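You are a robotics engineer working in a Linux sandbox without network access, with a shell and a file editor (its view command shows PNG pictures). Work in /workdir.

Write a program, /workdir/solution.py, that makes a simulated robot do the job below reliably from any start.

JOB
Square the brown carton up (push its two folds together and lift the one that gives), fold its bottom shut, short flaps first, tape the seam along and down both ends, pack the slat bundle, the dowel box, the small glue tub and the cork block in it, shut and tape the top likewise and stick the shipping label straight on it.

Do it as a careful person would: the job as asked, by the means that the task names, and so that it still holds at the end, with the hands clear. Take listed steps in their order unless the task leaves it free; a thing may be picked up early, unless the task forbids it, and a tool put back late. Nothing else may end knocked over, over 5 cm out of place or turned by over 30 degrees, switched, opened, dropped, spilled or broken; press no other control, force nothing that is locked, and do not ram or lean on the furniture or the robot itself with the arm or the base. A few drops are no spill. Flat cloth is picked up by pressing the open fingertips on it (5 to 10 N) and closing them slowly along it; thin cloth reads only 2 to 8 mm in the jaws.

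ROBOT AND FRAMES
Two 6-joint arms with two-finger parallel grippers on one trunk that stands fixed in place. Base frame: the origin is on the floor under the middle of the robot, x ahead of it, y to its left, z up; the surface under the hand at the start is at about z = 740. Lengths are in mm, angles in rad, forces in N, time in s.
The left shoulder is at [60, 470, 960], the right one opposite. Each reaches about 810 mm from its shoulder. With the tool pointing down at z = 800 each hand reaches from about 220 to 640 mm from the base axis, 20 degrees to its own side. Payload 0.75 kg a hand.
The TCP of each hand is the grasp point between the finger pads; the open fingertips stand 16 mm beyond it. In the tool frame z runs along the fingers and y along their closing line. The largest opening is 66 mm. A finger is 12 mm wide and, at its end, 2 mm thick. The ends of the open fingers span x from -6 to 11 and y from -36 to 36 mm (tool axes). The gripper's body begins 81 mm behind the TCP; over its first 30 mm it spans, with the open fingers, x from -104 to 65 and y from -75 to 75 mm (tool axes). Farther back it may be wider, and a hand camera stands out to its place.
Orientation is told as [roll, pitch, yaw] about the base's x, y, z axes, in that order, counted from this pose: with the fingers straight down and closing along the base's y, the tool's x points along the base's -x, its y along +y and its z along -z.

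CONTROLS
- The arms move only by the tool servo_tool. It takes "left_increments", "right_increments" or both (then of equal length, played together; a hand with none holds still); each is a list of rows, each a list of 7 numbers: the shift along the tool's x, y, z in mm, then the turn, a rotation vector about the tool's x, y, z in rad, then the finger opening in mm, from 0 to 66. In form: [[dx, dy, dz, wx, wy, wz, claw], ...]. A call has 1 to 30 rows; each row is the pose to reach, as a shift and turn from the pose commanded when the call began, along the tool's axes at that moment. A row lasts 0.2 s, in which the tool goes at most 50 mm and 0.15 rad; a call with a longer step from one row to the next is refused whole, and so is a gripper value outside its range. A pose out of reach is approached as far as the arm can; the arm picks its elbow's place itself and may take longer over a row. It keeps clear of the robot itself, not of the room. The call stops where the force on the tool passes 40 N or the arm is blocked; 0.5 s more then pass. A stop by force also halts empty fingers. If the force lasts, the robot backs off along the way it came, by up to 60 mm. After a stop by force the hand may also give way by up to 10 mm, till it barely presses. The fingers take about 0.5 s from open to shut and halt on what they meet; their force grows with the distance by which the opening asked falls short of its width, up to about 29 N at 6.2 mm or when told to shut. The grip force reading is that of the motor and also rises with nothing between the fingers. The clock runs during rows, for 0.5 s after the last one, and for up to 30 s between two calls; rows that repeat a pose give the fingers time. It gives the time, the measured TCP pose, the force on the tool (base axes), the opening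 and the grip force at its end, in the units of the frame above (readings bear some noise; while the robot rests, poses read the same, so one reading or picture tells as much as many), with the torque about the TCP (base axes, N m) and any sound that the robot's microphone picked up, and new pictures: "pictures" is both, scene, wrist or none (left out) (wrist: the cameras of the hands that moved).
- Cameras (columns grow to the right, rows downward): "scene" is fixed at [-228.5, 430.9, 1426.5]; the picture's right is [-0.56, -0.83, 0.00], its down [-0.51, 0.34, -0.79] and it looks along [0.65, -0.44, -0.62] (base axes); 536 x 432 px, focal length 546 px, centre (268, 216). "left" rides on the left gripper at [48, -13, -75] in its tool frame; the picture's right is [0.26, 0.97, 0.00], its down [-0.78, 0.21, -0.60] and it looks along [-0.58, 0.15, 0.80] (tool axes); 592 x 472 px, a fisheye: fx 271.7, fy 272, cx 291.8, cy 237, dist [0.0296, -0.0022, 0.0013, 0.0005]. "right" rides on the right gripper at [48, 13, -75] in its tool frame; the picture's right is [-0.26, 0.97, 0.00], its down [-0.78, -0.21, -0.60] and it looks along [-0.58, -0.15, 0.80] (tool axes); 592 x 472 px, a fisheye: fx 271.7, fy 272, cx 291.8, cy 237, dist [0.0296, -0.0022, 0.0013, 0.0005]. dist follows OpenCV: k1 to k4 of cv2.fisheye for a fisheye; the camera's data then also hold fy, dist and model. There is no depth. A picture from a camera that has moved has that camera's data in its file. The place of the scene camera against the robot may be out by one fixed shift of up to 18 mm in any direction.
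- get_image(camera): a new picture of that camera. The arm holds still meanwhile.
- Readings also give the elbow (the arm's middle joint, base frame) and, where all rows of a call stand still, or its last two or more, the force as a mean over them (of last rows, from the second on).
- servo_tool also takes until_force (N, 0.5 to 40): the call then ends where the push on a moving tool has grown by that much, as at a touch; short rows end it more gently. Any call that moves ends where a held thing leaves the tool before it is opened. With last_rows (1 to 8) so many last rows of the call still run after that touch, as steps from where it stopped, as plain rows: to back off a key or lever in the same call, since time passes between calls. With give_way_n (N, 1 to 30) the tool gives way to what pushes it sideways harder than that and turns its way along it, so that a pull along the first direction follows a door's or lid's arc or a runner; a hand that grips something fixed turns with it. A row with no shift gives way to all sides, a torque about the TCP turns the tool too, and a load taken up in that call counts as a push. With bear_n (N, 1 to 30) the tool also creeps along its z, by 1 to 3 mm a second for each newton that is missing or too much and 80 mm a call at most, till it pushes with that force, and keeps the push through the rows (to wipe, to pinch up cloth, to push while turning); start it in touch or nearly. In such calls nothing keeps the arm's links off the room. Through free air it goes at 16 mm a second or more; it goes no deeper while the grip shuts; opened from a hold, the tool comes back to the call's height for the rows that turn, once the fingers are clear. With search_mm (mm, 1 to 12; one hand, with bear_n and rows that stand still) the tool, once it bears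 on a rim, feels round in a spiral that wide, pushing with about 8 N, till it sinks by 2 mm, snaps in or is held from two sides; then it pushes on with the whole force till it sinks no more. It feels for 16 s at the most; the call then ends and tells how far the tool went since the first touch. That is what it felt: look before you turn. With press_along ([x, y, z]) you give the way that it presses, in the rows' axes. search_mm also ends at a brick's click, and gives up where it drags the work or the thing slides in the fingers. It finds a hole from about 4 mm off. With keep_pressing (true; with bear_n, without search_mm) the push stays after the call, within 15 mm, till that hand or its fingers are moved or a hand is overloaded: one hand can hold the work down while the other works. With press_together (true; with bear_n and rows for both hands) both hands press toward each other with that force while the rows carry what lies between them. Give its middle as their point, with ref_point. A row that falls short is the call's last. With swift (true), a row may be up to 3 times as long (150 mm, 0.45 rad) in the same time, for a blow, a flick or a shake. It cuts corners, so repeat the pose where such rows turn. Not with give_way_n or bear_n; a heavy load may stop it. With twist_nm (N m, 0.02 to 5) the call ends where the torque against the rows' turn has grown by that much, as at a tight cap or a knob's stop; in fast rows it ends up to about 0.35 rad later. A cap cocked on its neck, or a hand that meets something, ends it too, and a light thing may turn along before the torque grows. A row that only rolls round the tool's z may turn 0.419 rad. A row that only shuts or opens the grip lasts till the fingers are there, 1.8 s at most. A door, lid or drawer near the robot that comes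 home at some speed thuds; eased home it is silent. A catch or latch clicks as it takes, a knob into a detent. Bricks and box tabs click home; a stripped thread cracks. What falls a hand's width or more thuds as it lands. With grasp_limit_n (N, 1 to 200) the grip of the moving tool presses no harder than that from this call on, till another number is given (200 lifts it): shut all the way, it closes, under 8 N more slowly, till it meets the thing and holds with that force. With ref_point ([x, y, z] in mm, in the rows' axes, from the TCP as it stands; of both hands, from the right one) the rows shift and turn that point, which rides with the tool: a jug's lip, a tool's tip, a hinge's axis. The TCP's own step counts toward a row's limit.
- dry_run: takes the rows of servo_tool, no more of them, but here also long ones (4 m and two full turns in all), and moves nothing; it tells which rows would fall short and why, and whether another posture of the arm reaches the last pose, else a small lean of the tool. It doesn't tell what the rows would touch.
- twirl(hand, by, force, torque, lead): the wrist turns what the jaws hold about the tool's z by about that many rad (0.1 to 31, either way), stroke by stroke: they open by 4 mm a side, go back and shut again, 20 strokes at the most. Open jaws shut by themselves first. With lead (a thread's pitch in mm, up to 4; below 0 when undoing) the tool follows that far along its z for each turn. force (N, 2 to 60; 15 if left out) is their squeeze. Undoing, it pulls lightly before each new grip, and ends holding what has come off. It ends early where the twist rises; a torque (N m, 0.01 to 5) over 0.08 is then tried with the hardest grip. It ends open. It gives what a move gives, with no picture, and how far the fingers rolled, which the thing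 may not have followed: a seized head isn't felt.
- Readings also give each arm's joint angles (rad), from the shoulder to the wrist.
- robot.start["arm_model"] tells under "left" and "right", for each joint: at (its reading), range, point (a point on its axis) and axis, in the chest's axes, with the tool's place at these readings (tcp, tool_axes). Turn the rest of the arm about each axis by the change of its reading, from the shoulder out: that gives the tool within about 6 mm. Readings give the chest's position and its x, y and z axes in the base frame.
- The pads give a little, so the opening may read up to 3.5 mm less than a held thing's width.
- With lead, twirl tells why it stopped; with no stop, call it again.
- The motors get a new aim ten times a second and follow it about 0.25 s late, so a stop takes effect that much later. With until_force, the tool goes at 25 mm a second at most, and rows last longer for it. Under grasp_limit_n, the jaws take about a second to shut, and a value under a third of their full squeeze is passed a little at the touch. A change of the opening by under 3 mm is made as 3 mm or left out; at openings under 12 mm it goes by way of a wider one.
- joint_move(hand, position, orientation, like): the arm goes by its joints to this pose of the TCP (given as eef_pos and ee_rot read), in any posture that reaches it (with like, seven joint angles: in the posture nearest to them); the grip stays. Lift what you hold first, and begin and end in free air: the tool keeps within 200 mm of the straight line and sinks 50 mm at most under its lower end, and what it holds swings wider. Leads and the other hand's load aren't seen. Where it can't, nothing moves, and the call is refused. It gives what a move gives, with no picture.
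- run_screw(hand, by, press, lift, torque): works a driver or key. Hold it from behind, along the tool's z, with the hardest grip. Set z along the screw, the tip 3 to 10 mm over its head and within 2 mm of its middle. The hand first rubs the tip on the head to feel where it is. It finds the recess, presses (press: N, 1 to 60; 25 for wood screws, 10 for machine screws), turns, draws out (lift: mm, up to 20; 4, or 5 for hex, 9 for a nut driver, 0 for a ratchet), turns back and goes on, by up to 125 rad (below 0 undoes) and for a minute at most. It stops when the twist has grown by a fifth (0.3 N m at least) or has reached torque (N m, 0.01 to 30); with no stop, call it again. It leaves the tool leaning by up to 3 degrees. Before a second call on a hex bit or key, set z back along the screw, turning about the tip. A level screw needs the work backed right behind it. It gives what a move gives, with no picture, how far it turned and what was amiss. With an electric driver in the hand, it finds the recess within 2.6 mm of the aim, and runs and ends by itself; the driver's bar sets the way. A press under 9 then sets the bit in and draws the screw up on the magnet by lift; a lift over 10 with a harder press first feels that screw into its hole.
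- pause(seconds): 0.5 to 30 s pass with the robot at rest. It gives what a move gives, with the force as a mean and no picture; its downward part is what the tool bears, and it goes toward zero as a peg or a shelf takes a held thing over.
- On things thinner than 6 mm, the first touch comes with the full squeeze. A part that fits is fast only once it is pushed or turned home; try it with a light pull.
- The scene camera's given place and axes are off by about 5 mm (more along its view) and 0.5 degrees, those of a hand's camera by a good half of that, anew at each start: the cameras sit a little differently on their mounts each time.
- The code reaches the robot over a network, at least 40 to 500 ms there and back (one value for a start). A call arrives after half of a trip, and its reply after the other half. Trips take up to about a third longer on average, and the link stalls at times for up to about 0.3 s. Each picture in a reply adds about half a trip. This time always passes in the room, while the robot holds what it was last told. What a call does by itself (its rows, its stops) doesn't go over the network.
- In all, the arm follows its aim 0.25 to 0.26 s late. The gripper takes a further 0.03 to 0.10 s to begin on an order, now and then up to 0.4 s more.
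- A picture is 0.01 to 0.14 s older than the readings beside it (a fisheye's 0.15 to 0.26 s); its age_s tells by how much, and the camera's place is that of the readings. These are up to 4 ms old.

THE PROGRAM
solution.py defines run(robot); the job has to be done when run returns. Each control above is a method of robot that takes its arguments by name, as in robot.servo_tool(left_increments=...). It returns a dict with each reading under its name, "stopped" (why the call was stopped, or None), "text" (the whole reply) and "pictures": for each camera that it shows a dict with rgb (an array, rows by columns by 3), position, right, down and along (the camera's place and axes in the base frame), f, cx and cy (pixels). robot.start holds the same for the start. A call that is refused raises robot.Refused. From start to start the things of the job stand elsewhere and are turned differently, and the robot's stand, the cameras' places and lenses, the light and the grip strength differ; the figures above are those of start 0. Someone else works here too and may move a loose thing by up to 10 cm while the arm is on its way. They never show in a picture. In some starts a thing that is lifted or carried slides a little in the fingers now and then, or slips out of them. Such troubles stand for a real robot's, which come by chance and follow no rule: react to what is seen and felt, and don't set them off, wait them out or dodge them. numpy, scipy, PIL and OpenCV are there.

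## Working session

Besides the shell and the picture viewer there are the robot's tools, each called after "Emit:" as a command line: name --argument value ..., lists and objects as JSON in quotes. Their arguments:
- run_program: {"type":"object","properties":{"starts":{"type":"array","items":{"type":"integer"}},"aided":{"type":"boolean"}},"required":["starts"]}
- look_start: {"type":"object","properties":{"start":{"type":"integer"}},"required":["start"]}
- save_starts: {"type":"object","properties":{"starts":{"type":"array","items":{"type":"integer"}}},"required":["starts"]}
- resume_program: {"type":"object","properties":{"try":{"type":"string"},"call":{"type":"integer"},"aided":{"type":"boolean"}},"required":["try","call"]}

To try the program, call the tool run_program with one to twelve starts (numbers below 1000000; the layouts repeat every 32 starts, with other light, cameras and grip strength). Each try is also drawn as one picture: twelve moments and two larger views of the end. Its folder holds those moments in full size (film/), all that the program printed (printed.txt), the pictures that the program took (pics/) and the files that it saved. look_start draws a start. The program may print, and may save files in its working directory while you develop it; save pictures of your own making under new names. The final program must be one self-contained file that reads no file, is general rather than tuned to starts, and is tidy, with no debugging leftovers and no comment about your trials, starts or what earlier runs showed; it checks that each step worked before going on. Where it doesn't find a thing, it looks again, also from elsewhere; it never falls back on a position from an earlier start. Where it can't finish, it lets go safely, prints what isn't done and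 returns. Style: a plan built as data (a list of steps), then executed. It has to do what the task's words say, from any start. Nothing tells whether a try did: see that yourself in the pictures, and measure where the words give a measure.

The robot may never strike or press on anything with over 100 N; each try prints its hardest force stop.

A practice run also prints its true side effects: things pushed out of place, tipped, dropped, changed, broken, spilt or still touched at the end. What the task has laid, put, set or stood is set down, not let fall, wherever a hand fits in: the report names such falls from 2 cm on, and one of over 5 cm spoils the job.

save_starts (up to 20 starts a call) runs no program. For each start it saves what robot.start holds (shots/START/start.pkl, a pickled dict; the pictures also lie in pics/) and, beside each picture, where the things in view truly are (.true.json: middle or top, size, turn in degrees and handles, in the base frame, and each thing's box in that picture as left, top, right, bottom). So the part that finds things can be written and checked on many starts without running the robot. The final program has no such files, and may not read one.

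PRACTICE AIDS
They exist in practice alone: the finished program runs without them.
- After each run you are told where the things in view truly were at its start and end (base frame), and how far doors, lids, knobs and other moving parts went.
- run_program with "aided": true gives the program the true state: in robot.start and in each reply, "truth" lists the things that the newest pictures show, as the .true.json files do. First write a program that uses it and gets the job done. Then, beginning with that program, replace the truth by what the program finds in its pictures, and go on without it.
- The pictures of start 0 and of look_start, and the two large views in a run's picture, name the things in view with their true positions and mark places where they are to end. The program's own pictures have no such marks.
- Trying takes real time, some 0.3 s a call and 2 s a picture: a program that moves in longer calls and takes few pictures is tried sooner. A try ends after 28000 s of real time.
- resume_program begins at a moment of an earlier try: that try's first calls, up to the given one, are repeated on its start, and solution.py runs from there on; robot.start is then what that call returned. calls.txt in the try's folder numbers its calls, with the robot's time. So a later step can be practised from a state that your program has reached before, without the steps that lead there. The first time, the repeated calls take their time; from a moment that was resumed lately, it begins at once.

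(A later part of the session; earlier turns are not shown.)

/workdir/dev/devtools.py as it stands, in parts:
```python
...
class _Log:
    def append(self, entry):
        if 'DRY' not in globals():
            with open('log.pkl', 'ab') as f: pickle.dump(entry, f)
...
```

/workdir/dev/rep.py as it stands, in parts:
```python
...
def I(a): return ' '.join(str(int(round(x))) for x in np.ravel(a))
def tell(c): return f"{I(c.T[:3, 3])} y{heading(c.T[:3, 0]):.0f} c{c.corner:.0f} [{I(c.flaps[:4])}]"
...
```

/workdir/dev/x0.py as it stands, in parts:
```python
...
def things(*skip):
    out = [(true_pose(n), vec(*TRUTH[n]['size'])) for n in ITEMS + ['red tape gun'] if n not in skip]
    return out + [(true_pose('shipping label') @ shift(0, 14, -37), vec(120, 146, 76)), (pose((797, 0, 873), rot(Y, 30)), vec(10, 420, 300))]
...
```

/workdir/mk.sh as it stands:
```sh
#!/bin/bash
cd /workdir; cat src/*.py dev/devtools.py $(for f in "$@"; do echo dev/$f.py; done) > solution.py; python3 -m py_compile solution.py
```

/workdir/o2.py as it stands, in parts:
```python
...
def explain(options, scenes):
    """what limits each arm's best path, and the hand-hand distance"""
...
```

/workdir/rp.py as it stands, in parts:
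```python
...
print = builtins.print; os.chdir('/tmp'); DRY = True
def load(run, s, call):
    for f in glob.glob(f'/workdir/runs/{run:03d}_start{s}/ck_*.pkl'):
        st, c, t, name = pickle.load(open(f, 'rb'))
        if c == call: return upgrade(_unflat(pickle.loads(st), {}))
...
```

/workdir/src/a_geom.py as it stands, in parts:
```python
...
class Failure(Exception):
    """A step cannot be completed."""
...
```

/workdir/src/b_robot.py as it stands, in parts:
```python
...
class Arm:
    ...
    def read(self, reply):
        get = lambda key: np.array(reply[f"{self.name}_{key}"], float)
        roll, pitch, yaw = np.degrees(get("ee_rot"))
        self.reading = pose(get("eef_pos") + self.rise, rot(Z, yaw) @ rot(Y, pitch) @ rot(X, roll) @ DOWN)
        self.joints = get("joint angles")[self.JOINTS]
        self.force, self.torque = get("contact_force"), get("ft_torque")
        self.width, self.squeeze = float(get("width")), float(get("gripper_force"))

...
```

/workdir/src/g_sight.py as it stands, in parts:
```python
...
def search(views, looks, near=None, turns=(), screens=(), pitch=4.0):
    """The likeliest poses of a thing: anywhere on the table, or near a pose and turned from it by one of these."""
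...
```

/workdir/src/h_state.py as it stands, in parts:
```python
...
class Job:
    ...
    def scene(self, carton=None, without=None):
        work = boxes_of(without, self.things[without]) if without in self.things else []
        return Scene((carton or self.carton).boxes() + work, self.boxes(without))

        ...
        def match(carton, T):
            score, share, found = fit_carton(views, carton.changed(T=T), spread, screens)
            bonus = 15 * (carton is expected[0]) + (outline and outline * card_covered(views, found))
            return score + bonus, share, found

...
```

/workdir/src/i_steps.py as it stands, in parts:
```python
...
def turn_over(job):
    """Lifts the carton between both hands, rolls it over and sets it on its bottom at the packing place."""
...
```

```bash
cd /workdir; echo 205; grep -n "" runs/107_start205/out.txt | sed -n '/P label/,$p' | cut -c1-150 | head -40; echo 1030; sed -n '/pinch 0/,$p' runs/107_start1030/out.txt | cut -c1-150 | head -32
```

```text
205
310:  P label True 13 -37 46 yaw -89 tilt 0
311:  C#864 197 0.62 392 -68 788 y-33 c92 [88 90 89 90] e1.2
312:  label 0.7 3 12 -1 1 2 1
313:CK 10.0 press_label call 867 t=1604
314:CK 11.0 park call 869 t=1614
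315:  L#871 gun 102 0.77 630 -262 769 y2 e 0 1 0 y1
316:  pick 19.3 r4
317:  C#875 175 0.64 392 -68 788 y-33 c92 [89 90 89 90] e0.8
318:  C#880 233 0.64 466 47 787 y-33 c92 [90 90 88 90] e0.6
319:  L#882 gun 50 0.76 630 -261 768 y3 e 0 1 -1 y2
320:  pick 7.1 r0
321:  L#887 gun 144 0.80 631 -262 769 y2 e 1 1 0 y1
322:  L#890 gun 130 0.77 631 -262 768 y2 e 1 1 -1 y1
323:  grip gun 21.8 23.4 [ 0.2 -0.2 -0.1]
324:  ! 894 stopped in row 11 (right hand): the held thing left the tool
325:  L#899 gun 122 0.76 615 -284 769 y15 e -1 0 0 y1
326:  pick -20.6 r6
327:right [-99, -99, -99, -99, -26, -49, -19]
328:  ease [8, 7, 8]
329:  dist [62, -17, -19]
330:  ball -19 2 [ 430. -326.  790.   21.] [ -92.    7. -117.]
331:  hands [620, 642, 652]
332:Trying to tidy up: the hands cannot get there.
333:  pick 20.0 l0
334:  pick 20.0 r0
335:  C#921 846 0.60 466 48 789 y-33 c92 [88 90 89 90] e1.5
336:  L#924 gun 147 0.76 616 -284 769 y16 e 0 1 0 y2
337:  L#924 feeder -12 0.01 441 -403 815 y-129 e -15 -414 -20 y-7
338:CK 11.-1 start_afresh call 924 t=1687
339:CK 11.0 park call 926 t=1711
340:  L#928 gun 90 0.76 614 -284 770 y15 e -1 1 1 y1
341:  L#930 gun 87 0.73 614 -284 770 y15 e -1 1 1 y1
342:  pick -20.7 r6
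343:right [-99, -99, -99, -99, -26, -48, -19]
344:  ease [8, 6, 8]
345:  dist [63, -16, -19]
346:  ball -19 2 [ 443. -326.  798.   21.] [ -77.    7. -112.]
347:  hands [616, 636, 646]
348:Trying to tidy up: the hands cannot get there.
349:  pick 20.0 l0
1030
  pinch 0 0.4
  feeder [7.] [7.]
CK 9.1 take_label call 755 t=1432
  pick 20.0 l0
  pick 9.8 r0
  C#763 241 0.62 392 -57 789 y-38 c93 [89 90 89 90] e2.2
  label 0.46 8 -6 -5 -8 4 -6
  pick -9.0 r1
right [-99, -8]
  ease [43, 33, 27]
  dist [84, 15, -8]
  ball -8 2 [177.  19. 839.  12.] [ -20.  -64. -112.]
  hands [32, 84, 88]
Trying to stick the label on: the hands cannot get there.
  pick 20.0 l0
  C#780 1269 0.60 392 -56 789 y-38 c93 [89 90 89 90] e2.1
  L#783 feeder -14 0.28 484 -367 813 y-119 e 103 57 -149 y60 TILT
  L#783 gun 175 0.78 685 -242 767 y-2
CK 9.-1 start_afresh call 783 t=1470
CK 9.0 park call 784 t=1492
  feeder [7.] [7.]
CK 9.1 take_label call 786 t=1492
  pick 20.0 l0
  pick -8.7 r1
right [-99, -8]
  ease [43, 33, 28]
  dist [84, 14, -8]
  ball -8 2 [177.  18. 839.  12.] [ -20.  -64. -112.]
  hands [33, 85, 88]
Trying to stick the label on: the hands cannot get there.
  pick 20.0 l0
  C#800 1281 0.61 392 -56 789 y-38 c93 [89 90 89 90] e2.2
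```

```bash
cd /workdir; echo 210; sed -n '/PERTURB/,$p' runs/107_start210/out.txt | grep -vE "^  (s|G#|pick|L#)" | cut -c1-150 | head -48; echo 189;  grep -B12 -A12 "Trying" runs/107_start189/out.txt | cut -c1-150; echo 1033;  grep -B8 -A3 "Trying" runs/107_start1033/out.txt | cut -c1-150
```

```text
210
  PERTURB to 419 -46 863 -43
  clasp 12.0
  C#252 291 0.70 388 -58 862 y-32 c88 [54 89 52 87] e0.9
  C#260 331 0.69 414 -44 862 y-41 c89 [52 89 52 87] e1.1
Trying to shut and tape the bottom: test.
  C#277 1465 0.72 413 -43 863 y-41 c89 [53 90 52 87] e1.5
CK 2.-1 start_afresh call 280 t=663
  clasp 18.7
  C#293 288 0.68 414 -44 862 y-41 c89 [53 90 52 87] e1.2
  C#301 340 0.71 384 -63 862 y-33 c89 [52 90 52 87] e1.1
CK 2.1 slide_to_work call 301 t=724
  C#308 325 0.72 384 -63 862 y-33 c89 [52 90 52 86] e1.4
  C#313 322 0.73 385 -65 862 y-33 c89 [51 92 89 91] e1.5
CK 2.5 fold_front_flap call 313 t=747
  C#319 270 0.75 384 -65 862 y-33 c89 [51 93 90 92] e1.8
  C#325 204 0.68 383 -62 864 y-33 c89 [91 90 90 90] e2.0
CK 2.6 fold_back_flap call 325 t=771
  grip gun 21.6 33.0 [-0.4 -1.  -0.2]
  C#354 183 0.69 381 -61 866 y-33 c89 [91 90 90 90] e2.4
  C#368 168 0.67 379 -62 866 y-33 c89 [91 90 90 90] e1.7
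  C#381 198 0.64 375 -64 863 y-37 c89 [90 90 91 90] e2.0
  C#386 171 0.64 375 -64 862 y-37 c89 [90 90 91 90] e1.6
  C#399 101 0.52 376 -66 861 y-37 c90 [91 90 91 90] e3.0
  ! 407 heard: snap
CK 2.8 tape_seam call 410 t=954
  down -1 1 1 | 3 1 7
CK 2.9 put_back call 422 t=973
  C#433 320 0.60 376 -64 863 y-36 c89 [90 90 90 90] e2.1
  tape 56 59 80 77 76 77 75 70 60 80 82
CK 2.10 check_tape call 433 t=1001
CK 3.0 keep_room call 436 t=1001
CK 3.1 park call 439 t=1018
  clasp -2.9
Trying to turn the carton over: the carton has not turned over.
  C#455 1483 0.60 376 -63 863 y-36 c89 [89 90 89 90] e2.2
CK 3.-1 start_afresh call 458 t=1043
CK 3.0 keep_room call 461 t=1043
CK 3.1 park call 463 t=1073
  clasp -3.3
Trying to turn the carton over: the carton has not turned over.
  C#481 1472 0.59 376 -63 863 y-36 c89 [90 90 89 90] e2.2
CK 3.-1 start_afresh call 484 t=1101
CK 3.0 keep_room call 487 t=1101
CK 3.1 park call 489 t=1131
  clasp -4.1
Trying to turn the carton over: the carton has not turned over.
  C#505 1466 0.59 376 -63 863 y-36 c89 [89 90 89 90] e2.2
CK 3.-1 start_afresh call 508 t=1156
189
CK 2.5 fold_front_flap call 208 t=443
  pick 11.4 l4
  C#213 212 0.62 422 -87 864 y-33 c87 [15 90 92 90] e2.6
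  C#219 253 0.69 419 -84 865 y-33 c87 [91 90 90 90] e2.3
CK 2.6 fold_back_flap call 219 t=460
  L#221 gun 29 0.72 565 -257 769 y-51
  pick -33.9 r1
right [-34, -34, -34, -33, -35, -33, -35]
  ease [59, 50, 42]
  dist [-22, -32, -33]
  ball -33 2 [ 415. -143.  913.   34.] [   0.    0. -200.]
  hands [53, 68, 65]
Trying to shut and tape the bottom: the hands cannot get there.
  pick 20.0 l0
  pick 20.0 r0
  C#240 1652 0.66 427 -80 865 y-34 c88 [54 89 53 87] e3.7
  L#243 cork 40 0.72 516 387 753 y179 e -1 -1 -1 y0
  L#243 feeder 71 0.65 523 -483 813 y-56 e 3 -2 -2 y-0
  L#243 slat 138 0.72 600 236 755 y-177 e -1 -1 0 y1
  L#243 tub 39 0.72 623 343 755 y-170 e 0 0 -2 y-0
  L#243 gun 88 0.77 559 -291 768 y1
  L#243 dowel 83 0.79 611 141 756 y-45 e 1 0 -1 y-0
CK 2.-1 start_afresh call 243 t=502
  pick 20.0 r0
  C#248 361 0.70 427 -80 865 y-34 c89 [54 90 53 87] e3.5
1033
  pick 10.0 r0
  G#100 gun 62 1.00 d -2 2 -2 r [0.5 1.7 1.4] w21.8 true 0 0 -1
  down 2 -1 0 | 1 0 3
  L#109 gun 130 0.76 582 -390 768 y-13 e 1 2 -1 y1
CK 1.1 make_room call 112 t=238
  slide 130
  pick 12.2 l2 r0
  C#121 10 0.35 512 -110 747 y-92 c2 [0 0 0 0] e0.9
Trying to square the carton up: the carton is not where it should be.
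  pick 20.0 l0
  pick 20.0 r0
  C#139 2316 0.51 512 -110 747 y-92 c2 [0 0 1 1] e1.0
```

```bash
cd /workdir; cat rp.py; cat src/e_things.py | sed -n 55,98p; grep -n "def checkpoint" -A14 dev/devtools.py
```

```text
"""helpers to replay a checkpoint kinematically with the real play()"""
import sys, glob, os, builtins
exec(compile(open('/workdir/solution.py').read(), 'solution.py', 'exec'))
print = builtins.print; os.chdir('/tmp'); DRY = True
def load(run, s, call):
    for f in glob.glob(f'/workdir/runs/{run:03d}_start{s}/ck_*.pkl'):
        st, c, t, name = pickle.load(open(f, 'rb'))
        if c == call: return upgrade(_unflat(pickle.loads(st), {}))
def fake(self, control, **a):
    for arm in self.arms:
        rows = a.get(arm.name + '_increments')
        if rows:
            P = [np.eye(4)] + [pose(r[:3], from_rotvec(r[3:6])) for r in rows]; g = np.array([gap(p, q) for p, q in zip(P, P[1:])])
            print(arm.name, len(rows), g[0].round(1), g.max(0).round(1), arm.q)
        if a.get('hand') == arm.name: arm.q = np.delete(a['like'], 2)
        arm.joints = arm.q - arm.offset; arm.reading = arm.fk(arm.joints)
        if 'grasp_limit_n' in a: arm.width = 21
    return dict(text='', stopped=None)
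Robot.call = fake; Robot.look = lambda *a: None
Job.observe = lambda s, *e, **k: s.carton; Job.spot = lambda *a, **k: True; Job.glance = lambda *a, **k: []; Job.see_grip = lambda s, arm: s.held[arm][1]
    @property
    def trapped(self):
        """Whether a long flap leans over the short ones far enough to keep them down."""
        return self.flaps[[0, 2]].max() > 26

    def holds(self, T, height):
        """Whether a pose is between the walls and at most this high above their middle."""
        return (abs(apply(inv(self.T), T[:3, 3])) < (LENGTH / 2, WIDTH / 2, height)).all()

    def turned_over(self):
        """The same carton, told from its other end."""
        return Carton(self.T @ turn(X, 180), 180 - self.corner, self.flaps[[6, 5, 4, 7, 2, 1, 0, 3]])

    def turned_round(self):
        """The same carton, told with its x axis the other way."""
        return Carton(self.T @ turn(Z, 180), self.corner, self.flaps[[2, 3, 0, 1, 6, 7, 4, 5]])

    def walls(self):
        """For each wall the middle of its inner face, with y pointing outward, and its length."""
        along, across = LENGTH / 2 * X, WIDTH / 2 * vec(cosd(self.corner), sind(self.corner), 0)
        corners = [along + across, along - across, -along - across, -along + across]
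        return [(self.T @ pose((a + b) / 2, axes(Z, x=b - a)), norm(b - a))
                for a, b in zip(np.roll(corners, 1, 0), corners)]

    def hinge(self, i):
        """The middle of an upper flap's crease, with the axes of its wall."""
        return self.walls()[i][0] @ shift(0, BOARD / 2, HEIGHT / 2 - BOARD * (i % 2))

    def hull(self):
        """The upright box around the carton."""
        frame = planar(0, 0, heading(self.T[:3, 0]))
        corners = np.concatenate([apply(inv(frame) @ T, CORNERS * size) for T, size in self.boxes()])
        return frame @ shift((corners.min(0) + corners.max(0)) / 2), np.ptp(corners, axis=0)

    def boxes(self):
        """The four walls, the four upper flaps and the four lower flaps."""
        walls, flaps = [], ([], [])
        for i, (T, length) in enumerate(self.walls()):
            middle, height = T @ shift(0, BOARD / 2, 0), HEIGHT - 2 * BOARD * (i % 2)
            walls.append((middle, vec(length, BOARD, height)))
            for end, up in enumerate((1, -1)):
                hinge = middle @ pose(Z * up * height / 2, rot(X, up * self.flaps[4 * end + i]))
                flaps[end].append((hinge @ shift(0, 0, up * FLAP / 2), vec(length - 6, BOARD, FLAP)))
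        return walls + flaps[0] + flaps[1]
67:def checkpoint(job, name):
68-    pickle.dump((dump_state(job), DEV['calls'], dict(TRUTH), name), open(f"ck_{DEV['time']:.1f}_{job.robot.right.reading[0, 3]:.0f}.pkl", 'wb'))
69-    print(f"CK {name} call {DEV['calls']} t={DEV['time']:.0f}")
70-def restore(link):
71-    """job and the name of the last finished step, if this is a resumed try"""
72-    for t in link.start.get('truth') or []: TRUTH[t['name']] = dict(t, seen=0)
73-    if link.start['time'] < 0.3: return None, None
74-    fs = [(abs(float(f.split('_')[-2]) + 1 - link.start['time']) // 1.6 + abs(float(f.split('_')[-1][:-4]) - link.start['right_eef_pos'][0]) // 2, -os.path.getmtime(f), f) for f in glob.glob('/workdir/runs/*/ck_*.pkl') if f.split('/')[-2].split('start')[1].split('_')[0] == os.getcwd().split('start')[1].split('_')[0]]
75-    f = min(fs); s, DEV['calls'], t, name = pickle.load(open(f[2], 'rb')); print('restored', f[2][14:], name, round(f[0], 2))
76-    for k, v in t.items(): TRUTH.setdefault(k, v)
77-    job = upgrade(_unflat(pickle.loads(s), {})); job.robot.link = link
78-    for a in job.robot.arms:
79-        a.read(link.start)
80-        for k in ('push', 'pushing'): a.__dict__.setdefault(k, np.zeros(3))
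81-        a.__dict__.setdefault('cargo', np.zeros((0, 4))); a.__dict__.setdefault('synced', False)
```

View /workdir/runs/107_start205/film.png

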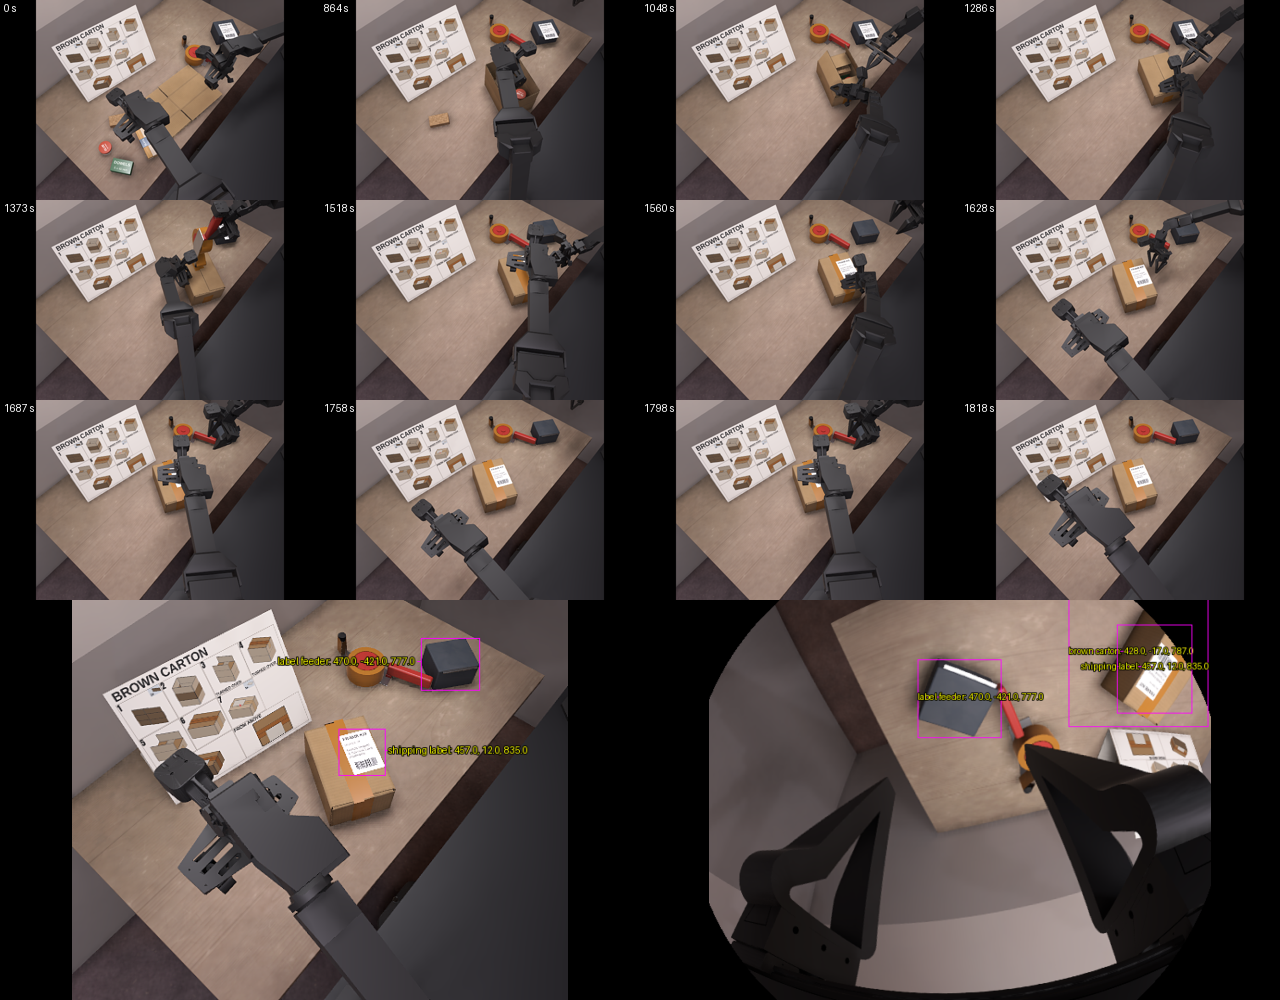

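```bash
cd /workdir; for d in runs/{091,093,094,095,096,098,100,107}_start*; do f=$d/out.txt; [ -f $f ] && grep -q "P label" $f && echo "$(basename $d | sed 's/_start/ /') $(sed -n '1,/P label/p' $f | grep -E "^  label|P label" | sed 's/  label//; s/  P label True/=>/; s/tilt.*//' | tr '\n' '|')"; done | cut -c1-120
```

```text
091 41  0.55 3 1 -11 -6 -18 -2|=> 2 -33 46 yaw -91 |
091 42  0.38 5 1 -3 -1 4 -3|=> 2 -33 48 yaw 91 |
091 43  0.43 -2 0 -5 -10 3 1|=> 6 -37 47 yaw 90 |
091 44  0.47 -1 -8 2 -4 -8 -1| 0.41 -1 0 2 -3 -8 0|=> 12 -34 46 yaw -89 |
091 45  0.44 1 -7 -8 -7 8 -3| 0.51 -1 -5 -10 -8 10 0|=> 2 -35 47 yaw 93 |
091 46  0.28 1 -32 -1 -2 0 -8|=> 7 -37 47 yaw 90 |
093 48  0.5 7 -13 -1 -6 -12 -2| 0.49 1 0 0 -6 -12 -1|=> 15 -36 46 yaw -90 |
093 50  0.4 1 -8 -2 -6 -10 -3|=> 2 -35 47 yaw -91 |
093 52  0.47 -2 8 -5 -1 11 2| 0.45 1 3 -2 -1 8 0|=> 7 -35 46 yaw 91 |
093 54  0.41 0 2 -4 -5 -7 -4|=> 3 -32 47 yaw -91 |
093 56  0.5 5 -5 -6 -6 7 -2| 0.53 0 -2 -7 -6 8 0|=> 2 -37 47 yaw 93 |
093 57  0.49 9 5 -9 -7 5 1| 0.59 0 -7 -12 -3 12 -2| 0.55 1 1 -12 -3 11 0|=> -4 -36 47 yaw 93 |
093 58  0.34 -4 -5 0 -5 -10 -2|=> 4 -32 47 yaw -92 |
093 59  0.43 0 -11 0 -6 -9 -3| 0.42 -2 -3 1 -6 -8 0|=> 15 -33 47 yaw -88 |
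094 60  0.49 0 -10 0 -7 -12 -1| 0.45 -1 -1 0 -5 -12 0|=> 11 -36 46 yaw -88 |
094 63  0.38 9 0 -2 -5 4 -8|=> 2 -34 47 yaw 90 |
094 64  0.41 3 -5 -3 -7 -13 -3|=> 5 -39 46 yaw -91 |
094 65  0.39 8 9 -6 -5 0 -3|=> 4 -30 46 yaw 90 |
094 66  0.4 6 10 -3 0 5 -9|=> -1 -32 48 yaw 89 |
094 67  0.52 1 -6 -7 -5 -18 -1| 0.47 -2 -2 -3 -5 -16 -1|=> 10 -33 46 yaw -88 |
094 81  0.41 1 -2 -10 -12 6 -1|=> 0 -30 47 yaw 88 |
094 85  0.24 -10 0 0 -4 3 7|=> -2 -32 48 yaw -90 |
094 87  0.35 -1 3 -4 -3 -5 -4|=> 4 -34 48 yaw -91 |
095 100  0.52 2 0 -12 -4 -16 -1|=> 4 -35 49 yaw -91 |
095 106  0.47 1 -2 -5 -6 8 0|=> 4 -34 48 yaw 91 |
095 115  0.5 1 -5 -8 -11 6 0|=> 8 -34 47 yaw 91 |
095 117  0.47 -1 -1 -13 -16 1 -1|=> 3 -32 47 yaw -90 |
095 97  0.55 2 -2 -15 -12 8 -6| 0.53 1 -2 -14 -14 7 0|=> 4 -34 46 yaw 91 |
095 98  0.29 5 1 1 1 4 -4|=> -2 -30 47 yaw 88 |
095 99  0.34 -1 -7 6 -6 -3 -4|=> 1 -37 47 yaw -89 |
096 128  0.46 1 3 -4 -7 6 -1|=> 4 -37 46 yaw 90 |
096 133  0.51 1 3 -8 -5 9 -2|=> -2 -34 46 yaw 90 |
096 134  0.53 -1 -7 -2 -5 -11 -1| 0.54 0 0 -1 -4 -12 -1|=> 8 -36 47 yaw -90 |
096 135  0.73 1 1 -14 -14 6 -1|=> 2 -36 49 yaw 90 |
096 136  0.41 -1 4 -5 -7 6 2|=> 4 -35 44 yaw 92 |
096 137  0.4 -1 -10 0 -7 -9 -1|=> 3 -35 46 yaw -90 |
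096 147  0.37 3 -4 -3 -1 4 -3|=> 2 -32 46 yaw 90 |
096 158  0.43 6 6 4 -8 3 -1| 0.41 3 -3 6 -7 3 -2|=> 16 -39 46 yaw 91 |
098 140  0.29 -3 -1 -3 2 -8 -2|=> 4 -30 47 yaw -90 |
098 141  0.47 6 -3 -9 -6 8 -3| 0.5 -2 4 -11 -13 8 3| 0.45 2 -4 -8 -6 9 -2|=> 4 -35 47 yaw 89 |
098 143  0.64 2 2 -13 -14 6 0|=> -2 -31 48 yaw 89 |
098 144  0.49 6 -10 0 -5 -12 -1| 0.48 0 -2 1 -5 -12 -1|=> 10 -36 46 yaw -89 |
098 148  0.6 -2 9 -3 -3 9 0| 0.61 1 -1 -3 -4 8 0|=> 9 -35 46 yaw 89 |
098 149  0.34 10 5 1 1 -1 -14|=> -1 -36 47 yaw -91 |
098 150  0.33 1 4 -2 -4 -6 -6|=> -2 -31 47 yaw -90 |
098 151  0.4 1 -13 2 -8 -9 -2|=> 3 -37 46 yaw -90 |
100 161  0.33 7 4 -3 -4 1 -7|=> 9 -35 47 yaw 86 |
100 162  0.55 -3 -9 0 -5 -10 -2| 0.54 0 1 0 -4 -10 -1|=> 13 -36 47 yaw -89 |
100 163  0.41 0 -14 0 -6 -13 -2|=> 1 -35 48 yaw -91 |
100 171  0.38 3 -2 -2 -4 3 -3|=> 5 -32 47 yaw 89 |
100 174  0.46 2 -1 -6 -6 9 -2| 0.46 0 -2 -7 -6 10 0|=> 1 -35 46 yaw 92 |
100 178  0.44 3 -9 2 -6 -9 -3| 0.39 0 -1 1 -6 -11 -1|=> 12 -35 48 yaw -89 |
100 184  0.43 6 -1 -6 -11 3 -2| 0.44 2 1 -3 -10 2 0|=> 7 -39 47 yaw 90 |
100 186  0.62 2 1 -11 -5 -16 -2|=> 5 -33 46 yaw -91 |
100 187  0.44 -3 -14 2 -8 -8 -1| 0.44 0 0 2 -7 -10 0|=> 15 -35 47 yaw -88 |
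107 1020  0.49 0 -11 0 -6 -11 -1| 0.5 0 -1 0 -6 -11 -1|=> 14 -35 48 yaw -90 |
107 1033  0.39 -4 -16 -3 -5 -8 -1|=> -2 -33 47 yaw -89 |
107 1034  0.46 2 -7 -8 -4 3 -4| 0.48 1 -1 -7 -4 2 -1|=> -5 -36 47 yaw 94 |
107 189  0.38 -3 -3 -1 -6 1 -4|=> 6 -39 45 yaw 90 |
107 192  0.37 6 11 2 -4 4 -1|=> 4 -35 47 yaw 90 |
107 193  0.38 -5 -11 -4 -1 -10 2|=> -1 -32 48 yaw -88 |
107 197  0.49 2 -5 -9 -4 10 -4| 0.51 -2 3 -9 -7 10 1|=> -5 -37 45 yaw 95 |
107 199  0.36 1 2 -4 -5 -7 -4|=> 3 -35 48 yaw -90 |
107 205  0.53 -3 -10 3 -5 -8 -2| 0.5 0 2 4 -5 -9 -1|=> 13 -37 46 yaw -89 |
107 214  0.49 -4 -10 0 -6 -15 -2| 0.48 -1 1 0 -6 -16 -1|=> 14 -36 47 yaw -90 |
```

```bash
cd /workdir; ./mk.sh rep y1; cat > /tmp/t210.py <<'E'
exec(open('/workdir/rp.py').read())
_m = margin_of
def margin_of(job, options, cartons=(None,), without=None, enough=20.0):
    m = _m(job, options, cartons, without, enough); print('margin', round(m, 1))
    explain(options, [job.scene(c, without) for c in cartons]); return m
def approach(*a, **k): raise Failure('stop')
for s, c in ((210, 439), (192, None)):
    if c is None: c = int([l for l in open(f'/workdir/runs/107_start{s}/out.txt') if l.startswith('CK 3.1')][0].split()[4])
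    job = load(107, s, c); print(s, tell(job.carton), {k: I(T[:2, 3]) for k, T in job.things.items()})
    try: turn_over(job)
    except Failure as e: print(e)
E
python3 /tmp/t210.py; sed -n 1,50p src/e_things.py
```

```text
210 376 -64 863 y-36 c89 [90 90 90 90] {'leaflet': '722 17', 'feeder': '492 -357', 'dowel': '369 520', 'tub': '504 480', 'cork': '549 579', 'slat': '611 390', 'gun': '682 -266'}
margin -14.0
left [18, -99, 37]
  ease [45, 39, 55, 54, 54, 54, 54, 54, 54, 54, 52, 50, 53]
  dist [61, 37, 37, 37, 35, 35, 35, 35, 35, 35, 35, 35, 55]
  ball 35 6 [ 450.  127. 1018.   15.] [ 52.   9. -78.]
right [-99, -99, -99, -99, -18, -99, -99, -99, -99, -13, -99, -99, -99, -99, -17]
  ease [43, 40, 41, 63, 63, 63, 63, 63, 63, 63, 60, 52, 64]
  dist [11, -13, 22, 80, 80, 80, 80, 80, 80, 80, 52, 16, 41]
  ball -13 1 [ 177. -182.  843.   21.] [ -92.    7. -117.]
  hands [194, 162, 164, 164, 163, 163, 163, 164, 164, 164, 164, 162, 194]
margin -2.9
left [18, -99, 37]
  ease [45, 39, 55, 54, 54, 54, 54, 54, 54, 54, 52, 50, 53]
  dist [61, 37, 37, 37, 37, 35, 35, 35, 35, 35, 35, 35, 55]
  ball 35 9 [ 450.  127. 1018.   15.] [ 52.   9. -78.]
right [-99, -99, -99, -99, -13, -99, -99, -99, -99, -2, -99, -99, -99, -99, -15]
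  ease [43, 40, 41, 63, 63, 63, 63, 63, 63, 63, 60, 52, 64]
  dist [17, -2, 29, 80, 80, 80, 80, 80, 80, 80, 21, 12, 10]
  ball -2 1 [ 204. -302.  860.   34.] [   0.    0. -200.]
  hands [194, 162, 164, 164, 164, 164, 163, 163, 163, 164, 164, 162, 194]
  clasp -2.9
the carton has not turned over
192 373 -55 863 y-34 c89 [90 90 90 90] {'leaflet': '685 1', 'feeder': '439 -535', 'slat': '488 259', 'dowel': '343 240', 'tub': '595 127', 'cork': '410 396', 'gun': '494 -383'}
margin -15.5
left [22, -99, 20]
  ease [30, 25, 39, 53, 53, 53, 53, 53, 53, 53, 58, 46, 52]
  dist [64, 40, 40, 40, 38, 38, 38, 38, 38, 38, 38, 21, 46]
  ball 21 11 [502. 246. 812.  21.] [ -92.   -7. -117.]
right [-99, -99, -99, -99, -20, -99, -99, -99, -99, -14, -99, -99, -99, -99, -18]
  ease [43, 40, 41, 63, 63, 63, 63, 63, 63, 63, 57, 52, 64]
  dist [10, -15, 21, 80, 80, 80, 80, 80, 80, 80, 47, 16, 41]
  ball -15 1 [ 178. -180.  841.   21.] [ -92.    7. -117.]
  hands [194, 162, 164, 164, 164, 164, 164, 164, 164, 164, 164, 162, 194]
margin -1.0
left [22, -99, 20]
  ease [30, 25, 39, 53, 53, 53, 53, 53, 53, 53, 58, 46, 52]
  dist [64, 40, 40, 40, 38, 38, 38, 38, 38, 38, 38, 21, 46]
  ball 21 11 [502. 246. 812.  21.] [ -92.   -7. -117.]
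right [-99, -99, -99, -99, -12, -99, -99, -99, -99, 0, -99, -99, -99, -99, -16]
  ease [43, 40, 41, 63, 63, 63, 63, 63, 63, 63, 57, 52, 64]
  dist [17, -1, 30, 80, 80, 80, 80, 80, 80, 80, 17, 6, 6]
  ball -1 1 [ 209. -299.  858.   34.] [   0.    0. -200.]
  hands [194, 162, 164, 164, 164, 164, 164, 164, 164, 164, 164, 162, 194]
  clasp -1.0
stop


# ---------------------------------------------------------------- things

LENGTH, WIDTH, HEIGHT, FLAP, BOARD = 220.0, 150.0, 91.0, 75.0, 3.5
CORNERS = np.array(list(itertools.product((-0.5, 0.5), repeat=3)))
ROLLER = vec(141.5, -51, 0)
GUN_HOLD = pose((-44, -17, 3), axes(vec(1, 0, -1), y=-Y))
GUN_BALLS = np.array([(35 + 32 * cosd(a), 8 + 32 * sind(a), 0, 32) for a in range(0, 360, 60)]
                     + [(138, -48, 0, 26), (120, -25, 0, 28), (85, -25, 0, 36)])
LABEL_BALLS = np.array([(0, 20, -20, 50.0)])
SIZES = dict(slat=vec(140, 46, 30), dowel=vec(85, 52, 34), tub=vec(55, 55, 34), cork=vec(90, 50, 28))
SHAPES = dict(gun=[((35, 8, 0), (112, 76, 58)), ((35, 8, 0), (76, 112, 58)), ((112, -34, 0), (88, 62, 58)),
                   ((-86, -17, -7), (135, 22, 42)), ((-20, -9, -25), (36, 62, 8))],
              feeder=[((0, 14, -37), (120, 146, 76))], label=[((0, 0, 0), (76, 114, 0))],
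              leaflet=[((97 + 19 * i, 0, 29 + 67 * i), (194 - 38 * i, 420, 67)) for i in range(4)])
WEIGHTS = dict(slat=0.1, dowel=0.08, tub=0.08, cork=0.04, gun=0.42, label=0.002)
GRIP_WIDTHS = dict(slat=45, dowel=51, tub=54, cork=49, gun=21)
SQUEEZES = dict(slat=25, dowel=10, tub=10, cork=10, gun=200)


def boxes_of(name, T):
    """The boxes that a thing at this pose fills."""
    return [(T @ shift(*middle), vec(*size)) for middle, size in SHAPES.get(name) or [((0, 0, 0), SIZES[name])]]


def box_balls(size):
    """Balls that roughly fill a box."""
    radius = size.min() / 2
    rows = [np.linspace(radius - side / 2, side / 2 - radius, int(side / radius)) for side in size]
    return np.array([(*p, radius + 2) for p in itertools.product(*rows)])


def balls_of(name, T):
    return np.concatenate([placed(middle, box_balls(np.maximum(size, 30))) for middle, size in boxes_of(name, T)])


class Carton:
    """The carton's middle (x along its length, z toward the end being worked on) and the angles of its creases."""

    def __init__(self, T, corner=2.0, flaps=np.zeros(8)):
        self.T, self.corner, self.flaps = T, corner, np.array(flaps, float)

    def changed(self, **state):
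        return Carton(**{**vars(self), **state})

    def folded(self, far, back=0, front=0, nearer=None):
        """The same carton with its upper flaps at these angles; the short ones are the far and the nearer one."""
        return self.changed(flaps=np.r_[back, far, front, nearer or far, self.flaps[4:]])
```

```bash
cd /workdir; cat > /tmp/dr.py <<'E'
import glob, re, numpy as np, collections
D = collections.defaultdict(list)
for f in sorted(glob.glob('runs/09[5-8]_start*/out.txt') + glob.glob('runs/10[07]_start*/out.txt')):
    t = open(f).read(); m = re.search(r'edge (\d+)', t)
    if not m: continue
    o = np.clip(int(m[1]) - 285, 0, 36); W = np.array([392 + o, -65 - .6 * o, -33]); P = np.array([388 + o / 2, 28 + o / 2, -26]); last = None; top = 0
    for l in t.splitlines():
        m = re.match(r'  C#\d+ \S+ \S+ (-?\d+) (-?\d+) (-?\d+) y(-?\d+) c(\d+)', l)
        if m: last = np.array([int(m[i]) for i in (1, 2, 4)]); z = int(m[3]); c = int(m[5])
        m = re.match(r'CK \S+ (\S+) call', l)
        if m and last is not None and m[1] in ('stand_up', 'slide_to_work', 'fold_short_flaps', 'fold_front_flap', 'fold_back_flap', 'check_tape', 'turn_over', 'cork', 'press_label'):
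            D[(z < 820, m[1])].append(np.r_[last - (P if m[1] in ('turn_over', 'cork') else W), c])
for k, v in D.items():
    v = np.array(v); print(k, len(v), 'mean', v.mean(0).round(), 'sd', v.std(0).round(), 'min', v.min(0).round(), 'max', v.max(0).round())
E
python3 /tmp/dr.py
```

```text
(False, 'stand_up') 59 mean [ 1. -0.  0. 83.] sd [2. 1. 0. 1.] min [-3. -4. -1. 81.] max [ 5.  3.  1. 84.]
(False, 'fold_short_flaps') 59 mean [ 3.  2. -2. 88.] sd [2. 2. 1. 0.] min [-2. -3. -3. 87.] max [ 7.  7.  0. 88.]
(False, 'fold_front_flap') 65 mean [-1.  2.  0. 88.] sd [5. 4. 1. 1.] min [-18. -10.  -2.  86.] max [10. 16.  7. 92.]
(False, 'fold_back_flap') 67 mean [-2.  0.  1. 88.] sd [6. 5. 2. 1.] min [-20. -11.  -2.  86.] max [12. 17.  9. 91.]
(False, 'check_tape') 57 mean [-0.  3.  1. 88.] sd [6. 4. 3. 0.] min [-27.  -9.  -3.  87.] max [15. 10. 12. 89.]
(True, 'turn_over') 55 mean [-0.  2. -0. 92.] sd [3. 2. 1. 1.] min [-6. -2. -3. 91.] max [ 6.  7.  2. 93.]
(True, 'cork') 50 mean [-1.  2. -1. 93.] sd [3. 2. 1. 1.] min [-6. -4. -3. 91.] max [ 4.  8.  2. 95.]
(True, 'slide_to_work') 55 mean [-1.  0. -0. 92.] sd [1. 1. 1. 1.] min [-5. -3. -1. 91.] max [ 3.  3.  1. 93.]
(True, 'fold_short_flaps') 49 mean [ 0.  1.  1. 92.] sd [1. 1. 0. 0.] min [-3. -3.  0. 91.] max [ 4.  4.  2. 93.]
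(True, 'fold_front_flap') 53 mean [ 2.  7. -4. 92.] sd [2. 4. 2. 1.] min [-4. -3. -8. 86.] max [ 8. 18.  2. 94.]
(True, 'fold_back_flap') 53 mean [ 2.  7. -4. 92.] sd [2. 4. 2. 1.] min [-4. -3. -8. 90.] max [ 6. 18.  2. 93.]
(True, 'check_tape') 45 mean [ 1.  7. -4. 92.] sd [2. 3. 2. 1.] min [-4. -2. -8. 90.] max [ 5. 15.  0. 93.]
(True, 'press_label') 42 mean [ 4.  6. -3. 92.] sd [2. 4. 2. 1.] min [ 0. -3. -8. 90.] max [ 7. 14.  0. 93.]
(False, 'slide_to_work') 3 mean [-8.  3.  1. 88.] sd [12.  8.  1.  0.] min [-19.  -9.   0.  88.] max [ 9.  9.  2. 89.]
```

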